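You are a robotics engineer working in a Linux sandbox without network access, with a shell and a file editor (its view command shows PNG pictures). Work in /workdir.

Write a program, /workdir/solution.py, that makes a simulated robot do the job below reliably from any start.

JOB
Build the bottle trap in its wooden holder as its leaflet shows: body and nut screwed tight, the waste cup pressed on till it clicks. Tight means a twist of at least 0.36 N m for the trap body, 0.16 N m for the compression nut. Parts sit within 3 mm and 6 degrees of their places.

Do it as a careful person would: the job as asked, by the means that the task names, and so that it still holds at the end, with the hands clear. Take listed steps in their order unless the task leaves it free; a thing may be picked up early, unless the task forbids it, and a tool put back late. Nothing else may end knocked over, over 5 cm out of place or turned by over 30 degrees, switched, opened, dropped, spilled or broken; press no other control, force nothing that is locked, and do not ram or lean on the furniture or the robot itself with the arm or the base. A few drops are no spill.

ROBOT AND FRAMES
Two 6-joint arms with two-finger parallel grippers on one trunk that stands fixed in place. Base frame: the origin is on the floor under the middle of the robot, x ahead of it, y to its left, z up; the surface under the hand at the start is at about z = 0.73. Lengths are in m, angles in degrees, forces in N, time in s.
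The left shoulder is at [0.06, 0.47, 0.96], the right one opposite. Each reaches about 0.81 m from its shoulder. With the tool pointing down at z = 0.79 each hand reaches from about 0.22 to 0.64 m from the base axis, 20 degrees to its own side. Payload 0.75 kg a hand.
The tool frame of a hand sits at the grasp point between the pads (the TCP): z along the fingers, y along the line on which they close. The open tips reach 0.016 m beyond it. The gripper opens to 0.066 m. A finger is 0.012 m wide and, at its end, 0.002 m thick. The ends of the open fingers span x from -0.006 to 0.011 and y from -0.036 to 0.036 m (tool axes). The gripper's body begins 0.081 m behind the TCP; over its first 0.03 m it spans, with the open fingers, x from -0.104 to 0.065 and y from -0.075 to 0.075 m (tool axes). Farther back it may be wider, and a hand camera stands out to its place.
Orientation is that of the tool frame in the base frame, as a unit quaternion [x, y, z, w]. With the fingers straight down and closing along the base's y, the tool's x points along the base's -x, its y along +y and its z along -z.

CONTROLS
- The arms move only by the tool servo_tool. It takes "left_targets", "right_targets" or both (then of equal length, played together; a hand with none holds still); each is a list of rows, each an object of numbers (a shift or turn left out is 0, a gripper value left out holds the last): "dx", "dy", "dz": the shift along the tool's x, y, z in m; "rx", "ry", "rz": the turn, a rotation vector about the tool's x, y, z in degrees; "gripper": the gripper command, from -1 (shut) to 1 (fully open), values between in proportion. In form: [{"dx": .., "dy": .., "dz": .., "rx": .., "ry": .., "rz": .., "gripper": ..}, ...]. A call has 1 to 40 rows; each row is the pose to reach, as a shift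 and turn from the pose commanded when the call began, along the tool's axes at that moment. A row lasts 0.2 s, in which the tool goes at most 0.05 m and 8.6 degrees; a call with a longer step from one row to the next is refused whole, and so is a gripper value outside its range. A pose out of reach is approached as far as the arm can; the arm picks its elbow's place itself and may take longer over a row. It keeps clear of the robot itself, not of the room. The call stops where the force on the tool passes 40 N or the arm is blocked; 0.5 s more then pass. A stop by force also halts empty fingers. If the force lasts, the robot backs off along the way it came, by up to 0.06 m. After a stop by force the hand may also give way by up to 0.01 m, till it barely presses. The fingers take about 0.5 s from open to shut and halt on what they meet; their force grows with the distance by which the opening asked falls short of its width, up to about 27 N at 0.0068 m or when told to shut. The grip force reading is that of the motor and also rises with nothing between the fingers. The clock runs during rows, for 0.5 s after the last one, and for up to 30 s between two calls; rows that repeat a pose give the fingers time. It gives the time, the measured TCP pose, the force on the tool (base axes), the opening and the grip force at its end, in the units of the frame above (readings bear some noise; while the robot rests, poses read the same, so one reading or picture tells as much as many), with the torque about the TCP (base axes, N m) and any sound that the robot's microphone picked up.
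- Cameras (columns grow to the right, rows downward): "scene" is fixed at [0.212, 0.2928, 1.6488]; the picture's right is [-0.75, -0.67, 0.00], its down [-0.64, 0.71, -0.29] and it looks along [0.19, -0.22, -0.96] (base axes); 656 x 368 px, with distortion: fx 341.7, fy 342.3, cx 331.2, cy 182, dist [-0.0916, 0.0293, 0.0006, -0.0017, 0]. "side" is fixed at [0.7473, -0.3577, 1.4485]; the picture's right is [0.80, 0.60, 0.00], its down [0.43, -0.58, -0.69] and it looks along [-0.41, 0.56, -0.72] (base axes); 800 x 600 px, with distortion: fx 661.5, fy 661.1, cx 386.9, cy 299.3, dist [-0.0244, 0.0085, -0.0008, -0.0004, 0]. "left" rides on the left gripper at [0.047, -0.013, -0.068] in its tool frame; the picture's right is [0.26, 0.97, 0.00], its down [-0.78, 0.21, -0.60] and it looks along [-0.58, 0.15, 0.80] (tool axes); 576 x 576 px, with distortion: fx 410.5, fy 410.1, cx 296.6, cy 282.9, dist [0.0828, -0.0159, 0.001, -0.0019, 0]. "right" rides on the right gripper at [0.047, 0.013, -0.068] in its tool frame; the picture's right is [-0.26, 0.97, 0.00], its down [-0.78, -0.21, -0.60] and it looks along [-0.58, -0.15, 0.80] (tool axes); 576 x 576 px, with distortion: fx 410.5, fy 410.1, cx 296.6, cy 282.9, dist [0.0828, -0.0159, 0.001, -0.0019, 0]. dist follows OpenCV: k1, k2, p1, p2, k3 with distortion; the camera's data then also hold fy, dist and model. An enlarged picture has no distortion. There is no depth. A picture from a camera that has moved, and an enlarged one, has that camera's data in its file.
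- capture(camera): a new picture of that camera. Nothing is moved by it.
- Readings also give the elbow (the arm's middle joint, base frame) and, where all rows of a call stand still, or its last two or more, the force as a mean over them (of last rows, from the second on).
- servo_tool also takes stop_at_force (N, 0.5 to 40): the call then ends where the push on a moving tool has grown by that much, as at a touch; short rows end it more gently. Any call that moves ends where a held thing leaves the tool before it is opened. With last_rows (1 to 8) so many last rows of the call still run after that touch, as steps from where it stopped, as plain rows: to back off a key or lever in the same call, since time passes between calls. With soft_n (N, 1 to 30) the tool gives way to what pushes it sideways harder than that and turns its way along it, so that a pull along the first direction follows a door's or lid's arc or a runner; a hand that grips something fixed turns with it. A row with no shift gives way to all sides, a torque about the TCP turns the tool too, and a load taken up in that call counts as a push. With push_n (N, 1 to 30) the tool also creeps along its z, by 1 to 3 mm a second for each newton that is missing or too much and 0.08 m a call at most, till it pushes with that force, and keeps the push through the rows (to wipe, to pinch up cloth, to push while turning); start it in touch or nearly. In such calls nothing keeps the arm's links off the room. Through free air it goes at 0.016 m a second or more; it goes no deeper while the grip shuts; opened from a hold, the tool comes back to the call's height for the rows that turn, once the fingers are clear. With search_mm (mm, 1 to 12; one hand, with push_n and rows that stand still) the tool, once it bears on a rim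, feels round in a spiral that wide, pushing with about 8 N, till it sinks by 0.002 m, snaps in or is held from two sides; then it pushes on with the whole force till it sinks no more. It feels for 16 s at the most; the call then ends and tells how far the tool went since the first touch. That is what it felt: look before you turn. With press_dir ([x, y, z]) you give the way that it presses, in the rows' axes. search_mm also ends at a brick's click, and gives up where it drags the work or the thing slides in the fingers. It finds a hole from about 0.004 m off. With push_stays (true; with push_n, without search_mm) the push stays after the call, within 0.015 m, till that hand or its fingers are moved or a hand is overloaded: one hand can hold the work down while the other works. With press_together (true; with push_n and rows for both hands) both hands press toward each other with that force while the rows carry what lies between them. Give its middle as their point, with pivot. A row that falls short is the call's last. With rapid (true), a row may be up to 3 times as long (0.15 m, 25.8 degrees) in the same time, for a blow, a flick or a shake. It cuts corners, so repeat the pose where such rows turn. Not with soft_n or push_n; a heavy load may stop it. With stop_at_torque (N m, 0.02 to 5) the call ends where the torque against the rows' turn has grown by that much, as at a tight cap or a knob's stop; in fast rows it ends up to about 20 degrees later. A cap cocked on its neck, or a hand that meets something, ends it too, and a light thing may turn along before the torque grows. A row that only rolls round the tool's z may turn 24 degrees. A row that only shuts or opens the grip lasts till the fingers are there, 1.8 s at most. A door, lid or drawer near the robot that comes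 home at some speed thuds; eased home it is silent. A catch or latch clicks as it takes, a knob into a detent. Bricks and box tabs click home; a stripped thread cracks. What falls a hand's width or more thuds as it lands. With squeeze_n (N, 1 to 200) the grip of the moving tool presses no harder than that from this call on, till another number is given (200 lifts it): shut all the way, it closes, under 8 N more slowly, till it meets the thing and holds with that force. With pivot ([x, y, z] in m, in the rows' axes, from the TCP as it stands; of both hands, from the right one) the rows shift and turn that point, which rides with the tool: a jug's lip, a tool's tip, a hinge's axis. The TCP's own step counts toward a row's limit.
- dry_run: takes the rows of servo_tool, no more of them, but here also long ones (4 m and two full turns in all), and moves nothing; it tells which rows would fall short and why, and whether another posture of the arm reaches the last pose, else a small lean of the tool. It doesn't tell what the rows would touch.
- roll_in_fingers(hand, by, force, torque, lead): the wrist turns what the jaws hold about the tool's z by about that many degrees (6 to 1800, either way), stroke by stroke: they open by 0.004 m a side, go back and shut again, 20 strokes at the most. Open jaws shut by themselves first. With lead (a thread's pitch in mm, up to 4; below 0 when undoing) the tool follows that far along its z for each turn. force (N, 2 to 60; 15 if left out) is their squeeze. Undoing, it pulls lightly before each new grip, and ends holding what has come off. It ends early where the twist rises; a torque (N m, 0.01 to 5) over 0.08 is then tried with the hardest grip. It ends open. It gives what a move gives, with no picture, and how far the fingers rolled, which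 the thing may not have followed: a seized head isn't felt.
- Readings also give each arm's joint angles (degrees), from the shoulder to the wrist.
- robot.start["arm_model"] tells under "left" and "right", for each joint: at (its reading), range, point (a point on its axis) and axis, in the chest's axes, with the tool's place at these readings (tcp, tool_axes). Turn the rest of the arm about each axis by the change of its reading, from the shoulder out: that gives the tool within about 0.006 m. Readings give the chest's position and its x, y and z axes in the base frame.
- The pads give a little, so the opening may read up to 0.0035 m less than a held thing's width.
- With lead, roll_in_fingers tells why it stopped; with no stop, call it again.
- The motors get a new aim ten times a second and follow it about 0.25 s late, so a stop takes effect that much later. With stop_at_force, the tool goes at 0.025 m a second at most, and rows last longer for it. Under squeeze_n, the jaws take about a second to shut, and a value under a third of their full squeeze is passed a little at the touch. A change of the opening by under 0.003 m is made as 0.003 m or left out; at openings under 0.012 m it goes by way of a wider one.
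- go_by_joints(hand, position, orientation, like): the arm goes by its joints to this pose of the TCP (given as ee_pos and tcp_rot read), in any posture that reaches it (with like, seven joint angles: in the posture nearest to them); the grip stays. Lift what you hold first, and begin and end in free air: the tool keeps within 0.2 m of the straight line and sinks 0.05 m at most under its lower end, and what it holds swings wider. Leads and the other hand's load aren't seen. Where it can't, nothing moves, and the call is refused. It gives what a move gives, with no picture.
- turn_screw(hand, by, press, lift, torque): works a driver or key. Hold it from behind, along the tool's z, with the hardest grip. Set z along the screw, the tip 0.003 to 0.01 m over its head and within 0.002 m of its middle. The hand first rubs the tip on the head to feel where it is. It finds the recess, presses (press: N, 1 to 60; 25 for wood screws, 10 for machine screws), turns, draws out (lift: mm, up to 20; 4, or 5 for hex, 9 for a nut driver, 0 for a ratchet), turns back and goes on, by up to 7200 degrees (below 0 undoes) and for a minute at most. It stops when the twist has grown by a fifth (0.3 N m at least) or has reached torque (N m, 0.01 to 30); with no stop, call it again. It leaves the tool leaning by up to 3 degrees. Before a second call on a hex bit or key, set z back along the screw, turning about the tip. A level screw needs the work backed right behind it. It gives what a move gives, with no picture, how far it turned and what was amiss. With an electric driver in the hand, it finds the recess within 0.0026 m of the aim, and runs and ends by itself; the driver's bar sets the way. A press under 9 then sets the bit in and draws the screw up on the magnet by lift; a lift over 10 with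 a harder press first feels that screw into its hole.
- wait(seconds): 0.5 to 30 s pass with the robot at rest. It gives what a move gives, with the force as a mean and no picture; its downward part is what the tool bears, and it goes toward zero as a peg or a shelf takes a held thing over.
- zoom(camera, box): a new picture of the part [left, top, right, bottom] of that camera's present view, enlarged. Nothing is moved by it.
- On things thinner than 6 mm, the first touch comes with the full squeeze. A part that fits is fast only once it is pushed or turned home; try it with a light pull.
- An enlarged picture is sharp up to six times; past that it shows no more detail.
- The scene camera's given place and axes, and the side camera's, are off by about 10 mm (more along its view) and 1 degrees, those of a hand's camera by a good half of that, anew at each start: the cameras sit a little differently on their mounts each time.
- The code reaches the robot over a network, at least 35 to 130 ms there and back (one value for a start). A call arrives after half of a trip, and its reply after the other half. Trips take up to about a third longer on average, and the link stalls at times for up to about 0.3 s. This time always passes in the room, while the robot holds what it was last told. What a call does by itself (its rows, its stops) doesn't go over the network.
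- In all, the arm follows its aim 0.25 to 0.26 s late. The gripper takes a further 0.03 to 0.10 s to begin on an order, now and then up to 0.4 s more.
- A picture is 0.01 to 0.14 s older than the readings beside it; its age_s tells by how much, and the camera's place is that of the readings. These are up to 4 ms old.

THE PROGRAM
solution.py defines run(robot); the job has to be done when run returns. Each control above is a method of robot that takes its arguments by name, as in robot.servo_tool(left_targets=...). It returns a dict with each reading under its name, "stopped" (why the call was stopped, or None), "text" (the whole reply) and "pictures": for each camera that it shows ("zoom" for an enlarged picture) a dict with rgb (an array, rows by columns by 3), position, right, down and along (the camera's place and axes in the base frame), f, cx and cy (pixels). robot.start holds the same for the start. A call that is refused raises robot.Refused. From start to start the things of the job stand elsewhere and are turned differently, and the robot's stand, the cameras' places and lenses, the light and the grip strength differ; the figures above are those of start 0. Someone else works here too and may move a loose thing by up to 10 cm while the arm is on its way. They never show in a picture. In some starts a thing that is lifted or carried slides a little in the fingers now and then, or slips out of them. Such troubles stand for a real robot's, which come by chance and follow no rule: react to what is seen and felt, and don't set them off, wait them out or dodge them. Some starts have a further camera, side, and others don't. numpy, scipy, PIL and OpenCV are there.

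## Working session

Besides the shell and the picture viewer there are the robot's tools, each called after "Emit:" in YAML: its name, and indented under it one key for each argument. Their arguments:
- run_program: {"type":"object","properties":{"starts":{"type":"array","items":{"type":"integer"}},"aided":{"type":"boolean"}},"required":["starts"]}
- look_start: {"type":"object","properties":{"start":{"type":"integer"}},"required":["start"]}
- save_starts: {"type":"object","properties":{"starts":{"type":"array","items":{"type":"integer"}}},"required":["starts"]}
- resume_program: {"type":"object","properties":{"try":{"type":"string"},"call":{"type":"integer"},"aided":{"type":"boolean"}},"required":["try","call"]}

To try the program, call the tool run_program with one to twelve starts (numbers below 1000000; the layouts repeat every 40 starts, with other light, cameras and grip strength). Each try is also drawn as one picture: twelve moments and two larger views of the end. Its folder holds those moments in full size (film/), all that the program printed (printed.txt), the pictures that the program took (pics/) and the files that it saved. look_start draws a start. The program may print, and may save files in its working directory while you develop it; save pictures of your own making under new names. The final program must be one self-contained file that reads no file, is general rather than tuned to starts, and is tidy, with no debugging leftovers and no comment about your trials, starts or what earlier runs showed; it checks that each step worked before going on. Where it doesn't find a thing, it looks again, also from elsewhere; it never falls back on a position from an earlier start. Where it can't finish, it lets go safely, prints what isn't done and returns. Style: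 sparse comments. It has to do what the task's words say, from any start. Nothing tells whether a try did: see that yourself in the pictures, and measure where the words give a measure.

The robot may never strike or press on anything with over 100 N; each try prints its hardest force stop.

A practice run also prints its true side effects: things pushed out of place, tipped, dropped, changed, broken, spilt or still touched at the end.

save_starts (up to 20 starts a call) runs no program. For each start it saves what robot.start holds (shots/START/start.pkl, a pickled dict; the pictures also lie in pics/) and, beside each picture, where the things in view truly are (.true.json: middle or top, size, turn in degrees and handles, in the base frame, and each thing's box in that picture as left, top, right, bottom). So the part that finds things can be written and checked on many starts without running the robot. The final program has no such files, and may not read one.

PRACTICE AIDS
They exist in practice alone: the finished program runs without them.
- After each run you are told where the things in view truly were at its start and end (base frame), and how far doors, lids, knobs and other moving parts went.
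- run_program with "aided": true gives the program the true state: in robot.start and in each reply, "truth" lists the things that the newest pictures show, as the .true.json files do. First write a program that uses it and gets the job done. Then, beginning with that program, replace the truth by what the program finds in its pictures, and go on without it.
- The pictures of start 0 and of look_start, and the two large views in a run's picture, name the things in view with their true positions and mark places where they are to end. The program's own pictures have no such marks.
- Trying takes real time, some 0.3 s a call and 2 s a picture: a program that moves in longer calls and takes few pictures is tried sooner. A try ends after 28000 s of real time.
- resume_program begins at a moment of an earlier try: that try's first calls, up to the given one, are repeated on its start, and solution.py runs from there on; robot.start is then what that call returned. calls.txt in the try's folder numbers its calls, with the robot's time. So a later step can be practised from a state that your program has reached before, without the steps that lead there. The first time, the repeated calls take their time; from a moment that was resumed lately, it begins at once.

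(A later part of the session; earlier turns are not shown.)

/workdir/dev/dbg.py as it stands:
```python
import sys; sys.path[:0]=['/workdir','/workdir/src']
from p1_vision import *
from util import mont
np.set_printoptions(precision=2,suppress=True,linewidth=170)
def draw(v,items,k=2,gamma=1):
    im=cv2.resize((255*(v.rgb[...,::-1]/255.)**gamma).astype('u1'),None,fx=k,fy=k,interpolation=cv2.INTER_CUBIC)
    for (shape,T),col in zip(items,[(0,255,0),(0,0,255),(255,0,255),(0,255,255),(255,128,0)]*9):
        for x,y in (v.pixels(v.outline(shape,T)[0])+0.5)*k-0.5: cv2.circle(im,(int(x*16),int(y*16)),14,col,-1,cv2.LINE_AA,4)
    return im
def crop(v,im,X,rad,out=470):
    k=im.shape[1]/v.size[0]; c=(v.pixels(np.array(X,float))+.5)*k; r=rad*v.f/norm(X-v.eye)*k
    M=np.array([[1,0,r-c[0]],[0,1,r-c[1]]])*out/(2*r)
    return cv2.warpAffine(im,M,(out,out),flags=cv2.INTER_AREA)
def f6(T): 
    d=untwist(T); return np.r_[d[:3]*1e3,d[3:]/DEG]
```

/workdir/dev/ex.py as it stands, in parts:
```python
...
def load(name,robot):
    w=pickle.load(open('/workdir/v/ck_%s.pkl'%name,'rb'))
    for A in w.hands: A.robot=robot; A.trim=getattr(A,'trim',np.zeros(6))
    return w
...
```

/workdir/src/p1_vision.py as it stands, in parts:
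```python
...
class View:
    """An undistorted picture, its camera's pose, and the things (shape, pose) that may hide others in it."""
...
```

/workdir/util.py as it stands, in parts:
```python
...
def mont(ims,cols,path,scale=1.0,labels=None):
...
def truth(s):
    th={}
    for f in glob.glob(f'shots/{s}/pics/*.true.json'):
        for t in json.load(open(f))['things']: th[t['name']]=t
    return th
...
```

Emit:
run_program:
  starts: [0,1,2,3,4,5,6,7,8,9]
  aided: true

```text
start 0: the program ran to its end; ended at 10 s after 17 calls; force stops 0; side effects: none; picture: runs/033_start0/film.png
truly, at the start (base frame, m): trap bowl middle [0.604, 0.145, 0.76], turned -52.0 degrees; bowl seal middle [0.323, 0.187, 0.746], turned -105.0 degrees; inlet tube middle [0.454, -0.108, 0.782], turned 43.0 degrees; tube seal middle [0.302, 0.109, 0.747], turned -105.0 degrees; basket strainer middle [0.411, 0.327, 0.744], turned 158.0 degrees; trap body middle [0.558, 0.31, 0.756], turned 165.0 degrees; compression nut middle [0.421, 0.006, 0.742], turned 73.0 degrees; waste cup middle [0.334, -0.065, 0.749], turned 102.0 degrees; soap tank middle [0.31, 0.41, 0.753], turned -90.0 degrees; drip dish middle [0.395, 0.41, 0.738], turned -90.0 degrees; bristle head middle [0.49, 0.41, 0.749], turned -90.0 degrees; tube stand middle [0.525, -0.035, 0.747], turned -90.0 degrees; tank cap middle [0.565, 0.41, 0.739], turned -90.0 degrees; seal rest middle [0.314, 0.153, 0.737], turned -15.0 degrees
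truly, at the end (base frame, m): trap bowl middle [0.604, 0.145, 0.76], turned -52.0 degrees; bowl seal middle [0.323, 0.187, 0.746], turned -105.0 degrees; inlet tube middle [0.454, -0.108, 0.782], turned 43.0 degrees; tube seal middle [0.302, 0.109, 0.747], turned -105.0 degrees; basket strainer middle [0.411, 0.327, 0.744], turned 158.0 degrees; trap body middle [0.558, 0.31, 0.756], turned 165.0 degrees; compression nut middle [0.421, 0.006, 0.742], turned 73.0 degrees; waste cup middle [0.334, -0.065, 0.749], turned 102.0 degrees; plate divider middle [0.375, -0.48, 0.778], turned -90.0 degrees; green tea towel middle [0.401, 0.759, 0.754], its own corners [[0.395, 0.777, 0.733], [0.489, 0.649, 0.745], [0.32, 0.684, 0.733], [0.361, 0.892, 0.733]], 23% lying open; plate divider middle [0.415, -0.48, 0.778], turned -90.0 degrees; soap tank middle [0.31, 0.41, 0.753], turned -90.0 degrees; plate divider middle [0.455, -0.48, 0.778], turned -90.0 degrees; plate divider middle [0.495, -0.48, 0.778], turned -90.0 degrees; divider block middle [0.455, -0.48, 0.741], turned -90.0 degrees; drip dish middle [0.395, 0.41, 0.738], turned -90.0 degrees
4.481513998634281 [3 5] 14 13.438814163208008

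start 1: the program ran to its end; ended at 10 s after 15 calls; force stops 0; side effects: none; picture: runs/033_start1/film.png
truly, at the start (base frame, m): trap bowl middle [0.607, -0.085, 0.76], turned -13.0 degrees; bowl seal middle [0.347, -0.005, 0.746], turned -80.0 degrees; inlet tube middle [0.395, -0.231, 0.782], turned 7.0 degrees; tube seal middle [0.361, -0.084, 0.747], turned -80.0 degrees; basket strainer middle [0.367, 0.097, 0.744], turned 102.0 degrees; trap body middle [0.595, 0.13, 0.756], turned 166.0 degrees; compression nut middle [0.478, 0.092, 0.742], turned 161.0 degrees; waste cup middle [0.582, -0.261, 0.749], turned 91.0 degrees; seal rest middle [0.353, -0.04, 0.737], turned 10.0 degrees; tube stand middle [0.575, -0.185, 0.747], turned -90.0 degrees; soap tank middle [0.36, 0.26, 0.753], turned -90.0 degrees; drip dish middle [0.445, 0.26, 0.738], turned -90.0 degrees
truly, at the end (base frame, m): trap bowl middle [0.607, -0.085, 0.76], turned -13.0 degrees; bowl seal middle [0.347, -0.005, 0.746], turned -80.0 degrees; inlet tube middle [0.395, -0.231, 0.782], turned 7.0 degrees; tube seal middle [0.361, -0.084, 0.747], turned -80.0 degrees; basket strainer middle [0.367, 0.097, 0.744], turned 102.0 degrees; trap body middle [0.595, 0.13, 0.756], turned 166.0 degrees; compression nut middle [0.478, 0.092, 0.742], turned 161.0 degrees; waste cup middle [0.582, -0.261, 0.749], turned 91.0 degrees; plate divider middle [0.425, -0.63, 0.778], turned -90.0 degrees; plate divider middle [0.465, -0.63, 0.778], turned -90.0 degrees; green tea towel middle [0.451, 0.609, 0.754], its own corners [[0.445, 0.627, 0.733], [0.538, 0.499, 0.745], [0.37, 0.535, 0.733], [0.41, 0.743, 0.733]], 23% lying open; plate divider middle [0.505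, -0.63, 0.778], turned -90.0 degrees; divider block middle [0.505, -0.63, 0.741], turned -90.0 degrees; plate divider middle [0.545, -0.63, 0.778], turned -90.0 degrees
3.4485407066052236 [3 4] 12 10.036608457565308

start 2: the program ran to its end; ended at 11 s after 15 calls; force stops 0; side effects: none; picture: runs/033_start2/film.png
truly, at the start (base frame, m): trap bowl middle [0.469, 0.104, 0.76], turned -84.0 degrees; bowl seal middle [0.312, -0.067, 0.746], turned -117.0 degrees; inlet tube middle [0.26, -0.242, 0.782], turned -134.0 degrees; tube seal middle [0.276, -0.138, 0.747], turned -117.0 degrees; basket strainer middle [0.376, 0.105, 0.744], turned -47.0 degrees; trap body middle [0.602, 0.01, 0.756], turned -52.0 degrees; compression nut middle [0.619, -0.271, 0.742], turned 116.0 degrees; waste cup middle [0.511, -0.13, 0.749], turned -3.0 degrees; soap tank middle [0.31, 0.21, 0.753], turned -90.0 degrees; drip dish middle [0.395, 0.21, 0.738], turned -90.0 degrees; seal rest middle [0.296, -0.098, 0.737], turned -27.0 degrees; bristle head middle [0.49, 0.21, 0.749], turned -90.0 degrees; tube stand middle [0.525, -0.235, 0.747], turned -90.0 degrees; tank cap middle [0.565, 0.21, 0.739], turned -90.0 degrees
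truly, at the end (base frame, m): trap bowl middle [0.469, 0.104, 0.76], turned -84.0 degrees; bowl seal middle [0.312, -0.067, 0.746], turned -117.0 degrees; inlet tube middle [0.26, -0.242, 0.782], turned -134.0 degrees; tube seal middle [0.276, -0.138, 0.747], turned -117.0 degrees; basket strainer middle [0.376, 0.105, 0.744], turned -47.0 degrees; trap body middle [0.602, 0.01, 0.756], turned -52.0 degrees; compression nut middle [0.619, -0.271, 0.742], turned 116.0 degrees; waste cup middle [0.511, -0.13, 0.749], turned -3.0 degrees; plate divider middle [0.375, -0.68, 0.778], turned -90.0 degrees; plate divider middle [0.415, -0.68, 0.778], turned -90.0 degrees; green tea towel middle [0.401, 0.559, 0.754], its own corners [[0.395, 0.577, 0.733], [0.488, 0.449, 0.745], [0.32, 0.485, 0.733], [0.36, 0.693, 0.733]], 23% lying open; plate divider middle [0.455, -0.68, 0.778], turned -90.0 degrees; plate divider middle [0.495, -0.68, 0.778], turned -90.0 degrees; divider block middle [0.455, -0.68, 0.741], turned -90.0 degrees; plate divider middle [0.535, -0.68, 0.778], turned -90.0 degrees
4.821974661424203 [3 4] 12 12.05153226852417

start 3: the program ran to its end; ended at 11 s after 15 calls; force stops 0; side effects: none; picture: runs/033_start3/film.png
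truly, at the start (base frame, m): trap bowl middle [0.582, 0.186, 0.76], turned 3.0 degrees; bowl seal middle [0.312, -0.036, 0.746], turned -84.0 degrees; inlet tube middle [0.368, -0.077, 0.753], turned 93.0 degrees; tube seal middle [0.321, -0.116, 0.747], turned -84.0 degrees; basket strainer middle [0.397, 0.053, 0.744], turned -53.0 degrees; trap body middle [0.656, -0.016, 0.756], turned 50.0 degrees; compression nut middle [0.672, -0.255, 0.742], turned -95.0 degrees; waste cup middle [0.669, -0.127, 0.749], turned -128.0 degrees; soap tank middle [0.36, 0.26, 0.753], turned -90.0 degrees; seal rest middle [0.316, -0.071, 0.737], turned 6.0 degrees; drip dish middle [0.445, 0.26, 0.738], turned -90.0 degrees; bristle head middle [0.54, 0.26, 0.749], turned -90.0 degrees; tank cap middle [0.615, 0.26, 0.739], turned -90.0 degrees; tube stand middle [0.575, -0.185, 0.747], turned -90.0 degrees
truly, at the end (base frame, m): trap bowl middle [0.582, 0.186, 0.76], turned 3.0 degrees; bowl seal middle [0.312, -0.036, 0.746], turned -84.0 degrees; inlet tube middle [0.368, -0.077, 0.753], turned 93.0 degrees; tube seal middle [0.321, -0.116, 0.747], turned -84.0 degrees; basket strainer middle [0.397, 0.053, 0.744], turned -53.0 degrees; trap body middle [0.656, -0.016, 0.756], turned 50.0 degrees; compression nut middle [0.672, -0.255, 0.742], turned -95.0 degrees; waste cup middle [0.669, -0.127, 0.749], turned -128.0 degrees; plate divider middle [0.425, -0.63, 0.778], turned -90.0 degrees; plate divider middle [0.465, -0.63, 0.778], turned -90.0 degrees; green tea towel middle [0.451, 0.609, 0.754], its own corners [[0.445, 0.627, 0.733], [0.539, 0.499, 0.745], [0.37, 0.534, 0.733], [0.411, 0.742, 0.733]], 23% lying open; plate divider middle [0.505, -0.63,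 0.778], turned -90.0 degrees; divider block middle [0.505, -0.63, 0.741], turned -90.0 degrees; plate divider middle [0.545, -0.63, 0.778], turned -90.0 degrees
4.052757793764988 [3 4] 12 10.760606527328491

start 4: the program ran to its end; ended at 11 s after 15 calls; force stops 0; side effects: none; picture: runs/033_start4/film.png
truly, at the start (base frame, m): trap bowl middle [0.543, 0.033, 0.76], turned 93.0 degrees; bowl seal middle [0.293, -0.117, 0.746], turned -83.0 degrees; inlet tube middle [0.61, -0.193, 0.782], turned 75.0 degrees; tube seal middle [0.304, -0.196, 0.747], turned -83.0 degrees; basket strainer middle [0.293, 0.056, 0.744], turned 17.0 degrees; trap body middle [0.431, 0.031, 0.756], turned -147.0 degrees; compression nut middle [0.583, -0.073, 0.742], turned -20.0 degrees; waste cup middle [0.41, -0.293, 0.749], turned 24.0 degrees; soap tank middle [0.31, 0.21, 0.753], turned -90.0 degrees; drip dish middle [0.395, 0.21, 0.738], turned -90.0 degrees; bristle head middle [0.49, 0.21, 0.749], turned -90.0 degrees; seal rest middle [0.298, -0.151, 0.737], turned 7.0 degrees; tank cap middle [0.565, 0.21, 0.739], turned -90.0 degrees
truly, at the end (base frame, m): trap bowl middle [0.543, 0.033, 0.76], turned 93.0 degrees; bowl seal middle [0.293, -0.117, 0.746], turned -83.0 degrees; inlet tube middle [0.61, -0.193, 0.782], turned 75.0 degrees; tube seal middle [0.304, -0.196, 0.747], turned -83.0 degrees; basket strainer middle [0.293, 0.056, 0.744], turned 17.0 degrees; trap body middle [0.431, 0.031, 0.756], turned -147.0 degrees; compression nut middle [0.583, -0.073, 0.742], turned -20.0 degrees; waste cup middle [0.41, -0.293, 0.749], turned 24.0 degrees; plate divider middle [0.375, -0.68, 0.778], turned -90.0 degrees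; plate divider middle [0.415, -0.68, 0.778], turned -90.0 degrees; plate divider middle [0.455, -0.68, 0.778], turned -90.0 degrees; green tea towel middle [0.401, 0.559, 0.754], its own corners [[0.395, 0.577, 0.733], [0.489, 0.449, 0.745], [0.32, 0.484, 0.733], [0.361, 0.692, 0.733]], 23% lying open; plate divider middle [0.495, -0.68, 0.778], turned -90.0 degrees; divider block middle [0.455, -0.68, 0.741], turned -90.0 degrees; plate divider middle [0.535, -0.68, 0.778], turned -90.0 degrees
5.772854152128401 [3 4] 12 13.670847177505493

start 5: the program ran to its end; ended at 12 s after 16 calls; force stops 0; side effects: none; picture: runs/033_start5/film.png
truly, at the start (base frame, m): trap bowl middle [0.432, 0.151, 0.76], turned -14.0 degrees; bowl seal middle [0.289, 0.11, 0.746], turned -100.0 degrees; inlet tube middle [0.374, -0.063, 0.782], turned -23.0 degrees; tube seal middle [0.275, 0.031, 0.747], turned -100.0 degrees; basket strainer middle [0.316, 0.222, 0.744], turned -90.0 degrees; trap body middle [0.487, 0.25, 0.756], turned 176.0 degrees; compression nut middle [0.274, -0.185, 0.742], turned -154.0 degrees; waste cup middle [0.578, 0.059, 0.749], turned 4.0 degrees; soap tank middle [0.31, 0.36, 0.753], turned -90.0 degrees; drip dish middle [0.395, 0.36, 0.738], turned -90.0 degrees; seal rest middle [0.283, 0.075, 0.737], turned -10.0 degrees; bristle head middle [0.49, 0.36, 0.749], turned -90.0 degrees; tank cap middle [0.565, 0.36, 0.739], turned -90.0 degrees; tube stand middle [0.525, -0.085, 0.747], turned -90.0 degrees; trap leaflet middle [0.748, 0.071, 0.863], turned -89.0 degrees
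truly, at the end (base frame, m): trap bowl middle [0.432, 0.151, 0.76], turned -14.0 degrees; bowl seal middle [0.289, 0.11, 0.746], turned -100.0 degrees; inlet tube middle [0.374, -0.063, 0.782], turned -23.0 degrees; tube seal middle [0.275, 0.031, 0.747], turned -100.0 degrees; basket strainer middle [0.316, 0.222, 0.744], turned -90.0 degrees; trap body middle [0.487, 0.25, 0.756], turned 176.0 degrees; compression nut middle [0.274, -0.185, 0.742], turned -154.0 degrees; waste cup middle [0.578, 0.059, 0.749], turned 4.0 degrees; plate divider middle [0.375, -0.53, 0.778], turned -90.0 degrees; green tea towel middle [0.401, 0.709, 0.754], its own corners [[0.395, 0.727, 0.733], [0.489, 0.599, 0.745], [0.32, 0.634, 0.733], [0.361, 0.842, 0.733]], 23% lying open; plate divider middle [0.415, -0.53, 0.778], turned -90.0 degrees; plate divider middle [0.455, -0.53, 0.778], turned -90.0 degrees; plate divider middle [0.495, -0.53, 0.778], turned -90.0 degrees; divider block middle [0.455, -0.53, 0.741], turned -90.0 degrees; soap tank middle [0.31, 0.36, 0.753], turned -90.0 degrees
5.180568380014364 [3 5] 13 14.29336404800415

start 6: the program ran to its end; ended at 10 s after 14 calls; force stops 0; side effects: none; picture: runs/033_start6/film.png
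truly, at the start (base frame, m): trap bowl middle [0.385, -0.234, 0.76], turned -101.0 degrees; bowl seal middle [0.322, -0.076, 0.746], turned -87.0 degrees; inlet tube middle [0.623, -0.09, 0.748], turned -30.0 degrees; tube seal middle [0.326, -0.155, 0.747], turned -87.0 degrees; basket strainer middle [0.415, 0.108, 0.744], turned -118.0 degrees; trap body middle [0.559, 0.021, 0.756], turned 146.0 degrees; compression nut middle [0.341, 0.015, 0.742], turned -104.0 degrees; waste cup middle [0.497, -0.323, 0.749], turned -106.0 degrees; soap tank middle [0.31, 0.21, 0.753], turned -90.0 degrees; drip dish middle [0.395, 0.21, 0.738], turned -90.0 degrees; seal rest middle [0.323, -0.11, 0.737], turned 3.0 degrees; bristle head middle [0.49, 0.21, 0.749], turned -90.0 degrees; tank cap middle [0.565, 0.21, 0.739], turned -90.0 degrees; tube stand middle [0.574, -0.182, 0.747], turned -93.0 degrees
truly, at the end (base frame, m): trap bowl middle [0.385, -0.234, 0.76], turned -101.0 degrees; bowl seal middle [0.322, -0.076, 0.746], turned -87.0 degrees; inlet tube middle [0.623, -0.09, 0.748], turned -30.0 degrees; tube seal middle [0.326, -0.155, 0.747], turned -87.0 degrees; basket strainer middle [0.415, 0.108, 0.744], turned -118.0 degrees; trap body middle [0.559, 0.021, 0.756], turned 146.0 degrees; compression nut middle [0.341, 0.015, 0.742], turned -104.0 degrees; waste cup middle [0.497, -0.323, 0.749], turned -106.0 degrees; plate divider middle [0.375, -0.68, 0.778], turned -90.0 degrees; plate divider middle [0.415, -0.68, 0.778], turned -90.0 degrees; plate divider middle [0.455, -0.68, 0.778], turned -90.0 degrees; green tea towel middle [0.401, 0.559, 0.754], its own corners [[0.395, 0.577, 0.733], [0.488, 0.449, 0.745], [0.32, 0.485, 0.733], [0.36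, 0.693, 0.733]], 23% lying open; plate divider middle [0.495, -0.68, 0.778], turned -90.0 degrees; divider block middle [0.455, -0.68, 0.741], turned -90.0 degrees; plate divider middle [0.535, -0.68, 0.778], turned -90.0 degrees
4.019454577036651 [3 4] 11 11.518620729446411

start 7: the program ran to its end; ended at 11 s after 14 calls; force stops 0; side effects: none; picture: runs/033_start7/film.png
truly, at the start (base frame, m): trap bowl middle [0.298, 0.042, 0.76], turned 98.0 degrees; bowl seal middle [0.319, -0.075, 0.746], turned -90.0 degrees; inlet tube middle [0.489, -0.339, 0.782], turned 46.0 degrees; tube seal middle [0.32, -0.155, 0.747], turned -90.0 degrees; basket strainer middle [0.391, 0.076, 0.744], turned -159.0 degrees; trap body middle [0.528, 0.05, 0.756], turned 3.0 degrees; compression nut middle [0.548, -0.074, 0.742], turned -68.0 degrees; waste cup middle [0.375, -0.275, 0.749], turned -36.0 degrees; soap tank middle [0.31, 0.21, 0.753], turned -90.0 degrees; drip dish middle [0.395, 0.21, 0.738], turned -90.0 degrees; seal rest middle [0.32, -0.11, 0.737], turned 0.0 degrees; bristle head middle [0.49, 0.21, 0.749], turned -90.0 degrees; tube stand middle [0.525, -0.235, 0.747], turned -90.0 degrees; tank cap middle [0.565, 0.21, 0.739], turned -90.0 degrees; trap leaflet middle [0.724, -0.103, 0.863], turned -94.0 degrees
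truly, at the end (base frame, m): trap bowl middle [0.298, 0.042, 0.76], turned 98.0 degrees; bowl seal middle [0.319, -0.075, 0.746], turned -90.0 degrees; inlet tube middle [0.489, -0.339, 0.782], turned 46.0 degrees; tube seal middle [0.32, -0.155, 0.747], turned -90.0 degrees; basket strainer middle [0.391, 0.076, 0.744], turned -159.0 degrees; trap body middle [0.528, 0.05, 0.756], turned 3.0 degrees; compression nut middle [0.548, -0.074, 0.742], turned -68.0 degrees; waste cup middle [0.375, -0.275, 0.749], turned -36.0 degrees; plate divider middle [0.375, -0.68, 0.778], turned -90.0 degrees; plate divider middle [0.415, -0.68, 0.778], turned -90.0 degrees; plate divider middle [0.455, -0.68, 0.778], turned -90.0 degrees; green tea towel middle [0.401, 0.559, 0.754], its own corners [[0.395, 0.577, 0.733], [0.488, 0.449, 0.745], [0.32, 0.485, 0.733], [0.36, 0.693, 0.733]], 23% lying open; plate divider middle [0.495, -0.68, 0.778], turned -90.0 degrees; divider block middle [0.455, -0.68, 0.741], turned -90.0 degrees; plate divider middle [0.535, -0.68, 0.778], turned -90.0 degrees
5.834525512637102 [3 4] 11 13.101223707199097

start 8: the program ran to its end; ended at 10 s after 16 calls; force stops 0; side effects: none; picture: runs/033_start8/film.png
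truly, at the start (base frame, m): trap bowl middle [0.37, 0.236, 0.76], turned 66.0 degrees; bowl seal middle [0.307, 0.11, 0.746], turned -90.0 degrees; inlet tube middle [0.512, -0.104, 0.782], turned 55.0 degrees; tube seal middle [0.307, 0.03, 0.747], turned -90.0 degrees; basket strainer middle [0.278, 0.212, 0.744], turned 33.0 degrees; trap body middle [0.565, 0.225, 0.756], turned 73.0 degrees; compression nut middle [0.396, -0.093, 0.742], turned -66.0 degrees; waste cup middle [0.573, 0.105, 0.749], turned 164.0 degrees; seal rest middle [0.307, 0.075, 0.737], turned 0.0 degrees; bristle head middle [0.49, 0.41, 0.749], turned -90.0 degrees; tube stand middle [0.525, -0.035, 0.747], turned -90.0 degrees; drip dish middle [0.395, 0.41, 0.738], turned -90.0 degrees; soap tank middle [0.31, 0.41, 0.753], turned -90.0 degrees; tank cap middle [0.565, 0.41, 0.739], turned -90.0 degrees; trap leaflet middle [0.765, 0.111, 0.863], turned -88.0 degrees
truly, at the end (base frame, m): trap bowl middle [0.37, 0.236, 0.76], turned 66.0 degrees; bowl seal middle [0.307, 0.11, 0.746], turned -90.0 degrees; inlet tube middle [0.512, -0.104, 0.782], turned 55.0 degrees; tube seal middle [0.307, 0.03, 0.747], turned -90.0 degrees; basket strainer middle [0.278, 0.212, 0.744], turned 33.0 degrees; trap body middle [0.565, 0.225, 0.756], turned 73.0 degrees; compression nut middle [0.396, -0.093, 0.742], turned -66.0 degrees; waste cup middle [0.573, 0.105, 0.749], turned 164.0 degrees; plate divider middle [0.375, -0.48, 0.778], turned -90.0 degrees; green tea towel middle [0.401, 0.759, 0.754], its own corners [[0.395, 0.777, 0.733], [0.488, 0.649, 0.745], [0.32, 0.685, 0.733], [0.36, 0.893, 0.733]], 23% lying open; plate divider middle [0.415, -0.48, 0.778], turned -90.0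 degrees; soap tank middle [0.31, 0.41, 0.753], turned -90.0 degrees; plate divider middle [0.455, -0.48, 0.778], turned -90.0 degrees; plate divider middle [0.495, -0.48, 0.778], turned -90.0 degrees; divider block middle [0.455, -0.48, 0.741], turned -90.0 degrees; drip dish middle [0.395, 0.41, 0.738], turned -90.0 degrees
4.942286459901637 [3 5] 13 12.589909076690674

start 9: the program ran to its end; ended at 10 s after 14 calls; force stops 0; side effects: none; picture: runs/033_start9/film.png
truly, at the start (base frame, m): trap bowl middle [0.503, 0.309, 0.76], turned 82.0 degrees; bowl seal middle [0.301, 0.161, 0.746], turned -120.0 degrees; inlet tube middle [0.57, 0.063, 0.782], turned -179.0 degrees; tube seal middle [0.261, 0.092, 0.747], turned -120.0 degrees; basket strainer middle [0.433, 0.233, 0.744], turned -179.0 degrees; trap body middle [0.56, 0.16, 0.756], turned 141.0 degrees; compression nut middle [0.416, -0.076, 0.742], turned -172.0 degrees; waste cup middle [0.287, -0.077, 0.749], turned 73.0 degrees; tube stand middle [0.525, -0.035, 0.747], turned -90.0 degrees; seal rest middle [0.283, 0.131, 0.737], turned -30.0 degrees; bristle head middle [0.49, 0.41, 0.749], turned -90.0 degrees; drip dish middle [0.395, 0.41, 0.738], turned -90.0 degrees; soap tank middle [0.31, 0.41, 0.753], turned -90.0 degrees; tank cap middle [0.565, 0.41, 0.739], turned -90.0 degrees
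truly, at the end (base frame, m): trap bowl middle [0.503, 0.309, 0.76], turned 82.0 degrees; bowl seal middle [0.301, 0.161, 0.746], turned -120.0 degrees; inlet tube middle [0.57, 0.063, 0.782], turned -179.0 degrees; tube seal middle [0.261, 0.092, 0.747], turned -120.0 degrees; basket strainer middle [0.433, 0.233, 0.744], turned -179.0 degrees; trap body middle [0.56, 0.16, 0.756], turned 141.0 degrees; compression nut middle [0.416, -0.076, 0.742], turned -172.0 degrees; waste cup middle [0.287, -0.077, 0.749], turned 73.0 degrees; plate divider middle [0.375, -0.48, 0.778], turned -90.0 degrees; green tea towel middle [0.401, 0.759, 0.754], its own corners [[0.395, 0.777, 0.733], [0.489, 0.649, 0.745], [0.32, 0.684, 0.733], [0.361, 0.892, 0.733]], 23% lying open; plate divider middle [0.415, -0.48, 0.778], turned -90.0 degrees; plate divider middle [0.455, -0.48, 0.778], turned -90.0 degrees; soap tank middle [0.31, 0.41, 0.753], turned -90.0 degrees; plate divider middle [0.495, -0.48, 0.778], turned -90.0 degrees; divider block middle [0.455, -0.48, 0.741], turned -90.0 degrees
3.9090835163047903 [3 4] 11 11.523240089416504
```

```bash
cd /workdir; cat > t.py <<'E'
import sys,pickle; sys.path[:0]=['/workdir/dev','/workdir/src']
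from p1_vision import *
from util import mont
TABLE=.73; CELL=.6e-3
def mosaic(tiles):
    eye=np.array(tiles[0]['position']); f=(eye[2]-TABLE)/CELL
    W,H=int(.98/CELL),int(.7/CELL)
    pic=dict(position=eye,right=[0,-1,0],down=[-1,0,0],along=[0,0,-1],f=f,cx=(.49-eye[1])/CELL,cy=(.86-eye[0])/CELL)
    rgb=np.zeros((H,W,3),np.uint8)
    def K(p): return np.array([[p['f'],0,p['cx']],[0,p['f'],p['cy']],[0,0,1]])@np.array([p['right'],p['down'],p['along']])
    for t in tiles:
        cv2.warpPerspective(t['rgb'],K(pic)@inv(K(t)),(W,H),rgb,cv2.INTER_LINEAR,cv2.BORDER_TRANSPARENT)
    return dict(pic,rgb=rgb)
if __name__=='__main__':
  ims=[]
  for s in eval(sys.argv[1]):
    out,r,st=pickle.load(open(f'runs/033_start{s}/tiles.pkl','rb'))
    if s==0:
        L=st['pictures']['scene']
        for b,z in out[:4]: k=z['f']/L['f']; print(np.round(b,1),z['rgb'].shape,k,L['cx']-z['cx']/k,L['cy']-z['cy']/k)
    ims.append(mosaic([z for b,z in out])['rgb'][...,::-1])
  mont(ims,2,'v/a.png',.45)
E
python t.py "range(6)"
```

```text
[144.    0.  146.4  82.1] (373, 656, 3) 4.153350892595845 133.8894377113867 -8.424556087936821
[144.   65.1 146.4  82.1] (373, 656, 3) 4.301726660813579 137.83578474726173 60.88584257432478
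[144.  130.3 146.4  82.1] (373, 656, 3) 4.338893766461808 139.2386280857952 128.02310805341966
[144.  195.4 146.4  82.1] (373, 656, 3) 4.318993268949371 138.53936170212765 194.64183493698334
```

View /workdir/v/a.png

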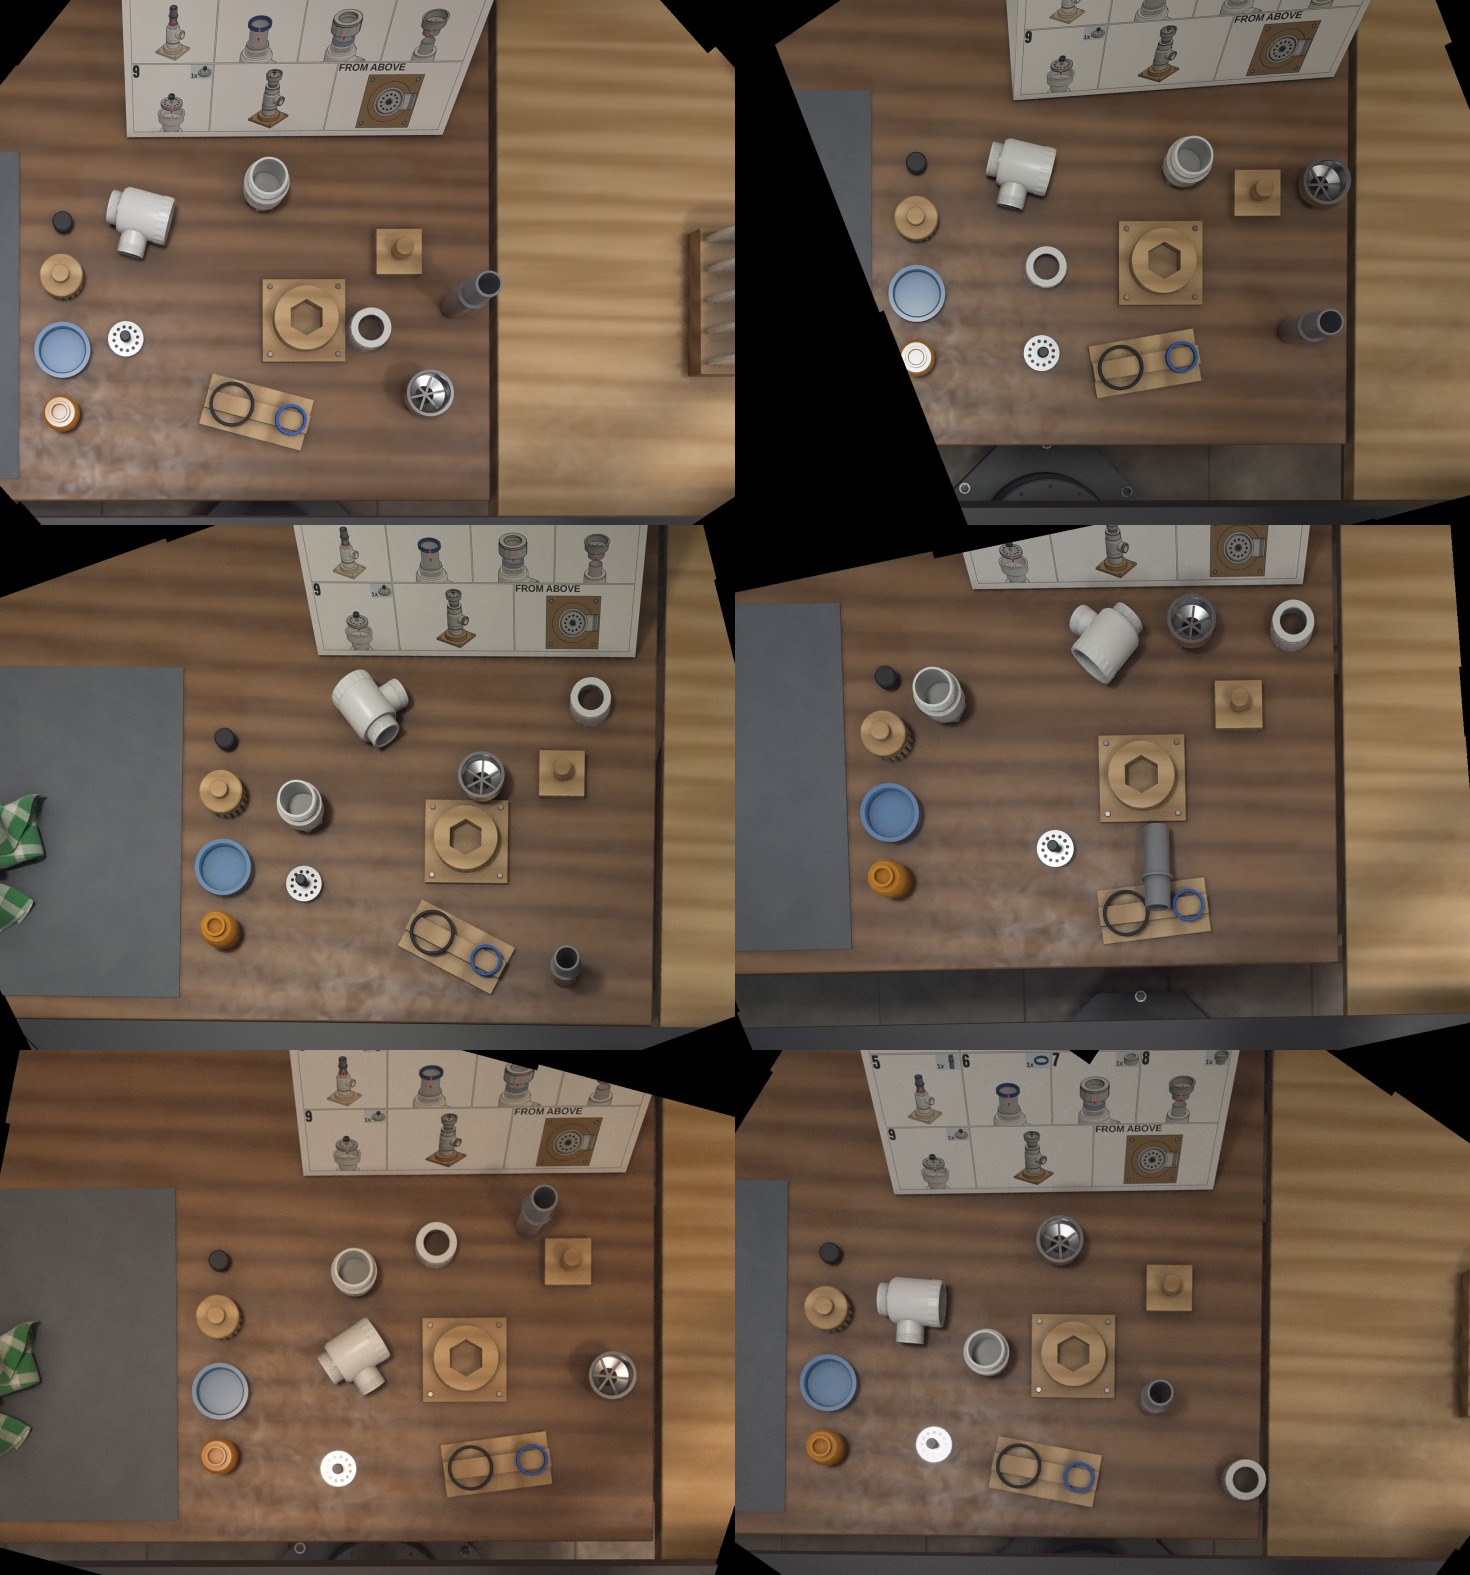

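```bash
cd /workdir; cp t.py dev/mos.py; cat > t2.py <<'E'
import sys,pickle; sys.path[:0]=['/workdir/dev','/workdir/src']
from mos import *
from dbg import *
from util import truth
ims=[]
for s in (0,2,6):
    out,r,st=pickle.load(open(f'runs/033_start{s}/tiles.pkl','rb'))
    v=View(mosaic([z for b,z in out])); th=truth(s); th.update({t['name']:t for t in r['truth']})
    if s==0: print(v.eye,[(k,t['centre'],t['size']) for k,t in th.items() if k in('tube stand','seal rest','soap tank','drip dish','bristle head','tank cap','trap leaflet')])
    for n in ('tube stand','seal rest','soap tank','drip dish','bristle head','tank cap'):
        ims.append(crop(v,v.rgb[...,::-1].copy(),np.array(th[n]['centre']),.085 if n=='seal rest' else .06,240))
mont(ims,6,'v/a.png')
E
python t2.py
```

```text
[0.21 0.29 1.65] [('soap tank', [0.31, 0.41, 0.753], [0.047, 0.047, 0.046]), ('drip dish', [0.395, 0.41, 0.738], [0.074, 0.074, 0.016]), ('bristle head', [0.49, 0.41, 0.749], [0.056, 0.056, 0.039]), ('tube stand', [0.525, -0.035, 0.747], [0.06, 0.06, 0.034]), ('tank cap', [0.565, 0.41, 0.739], [0.027, 0.027, 0.018]), ('seal rest', [0.314, 0.153, 0.737], [0.07, 0.14, 0.014])]
```

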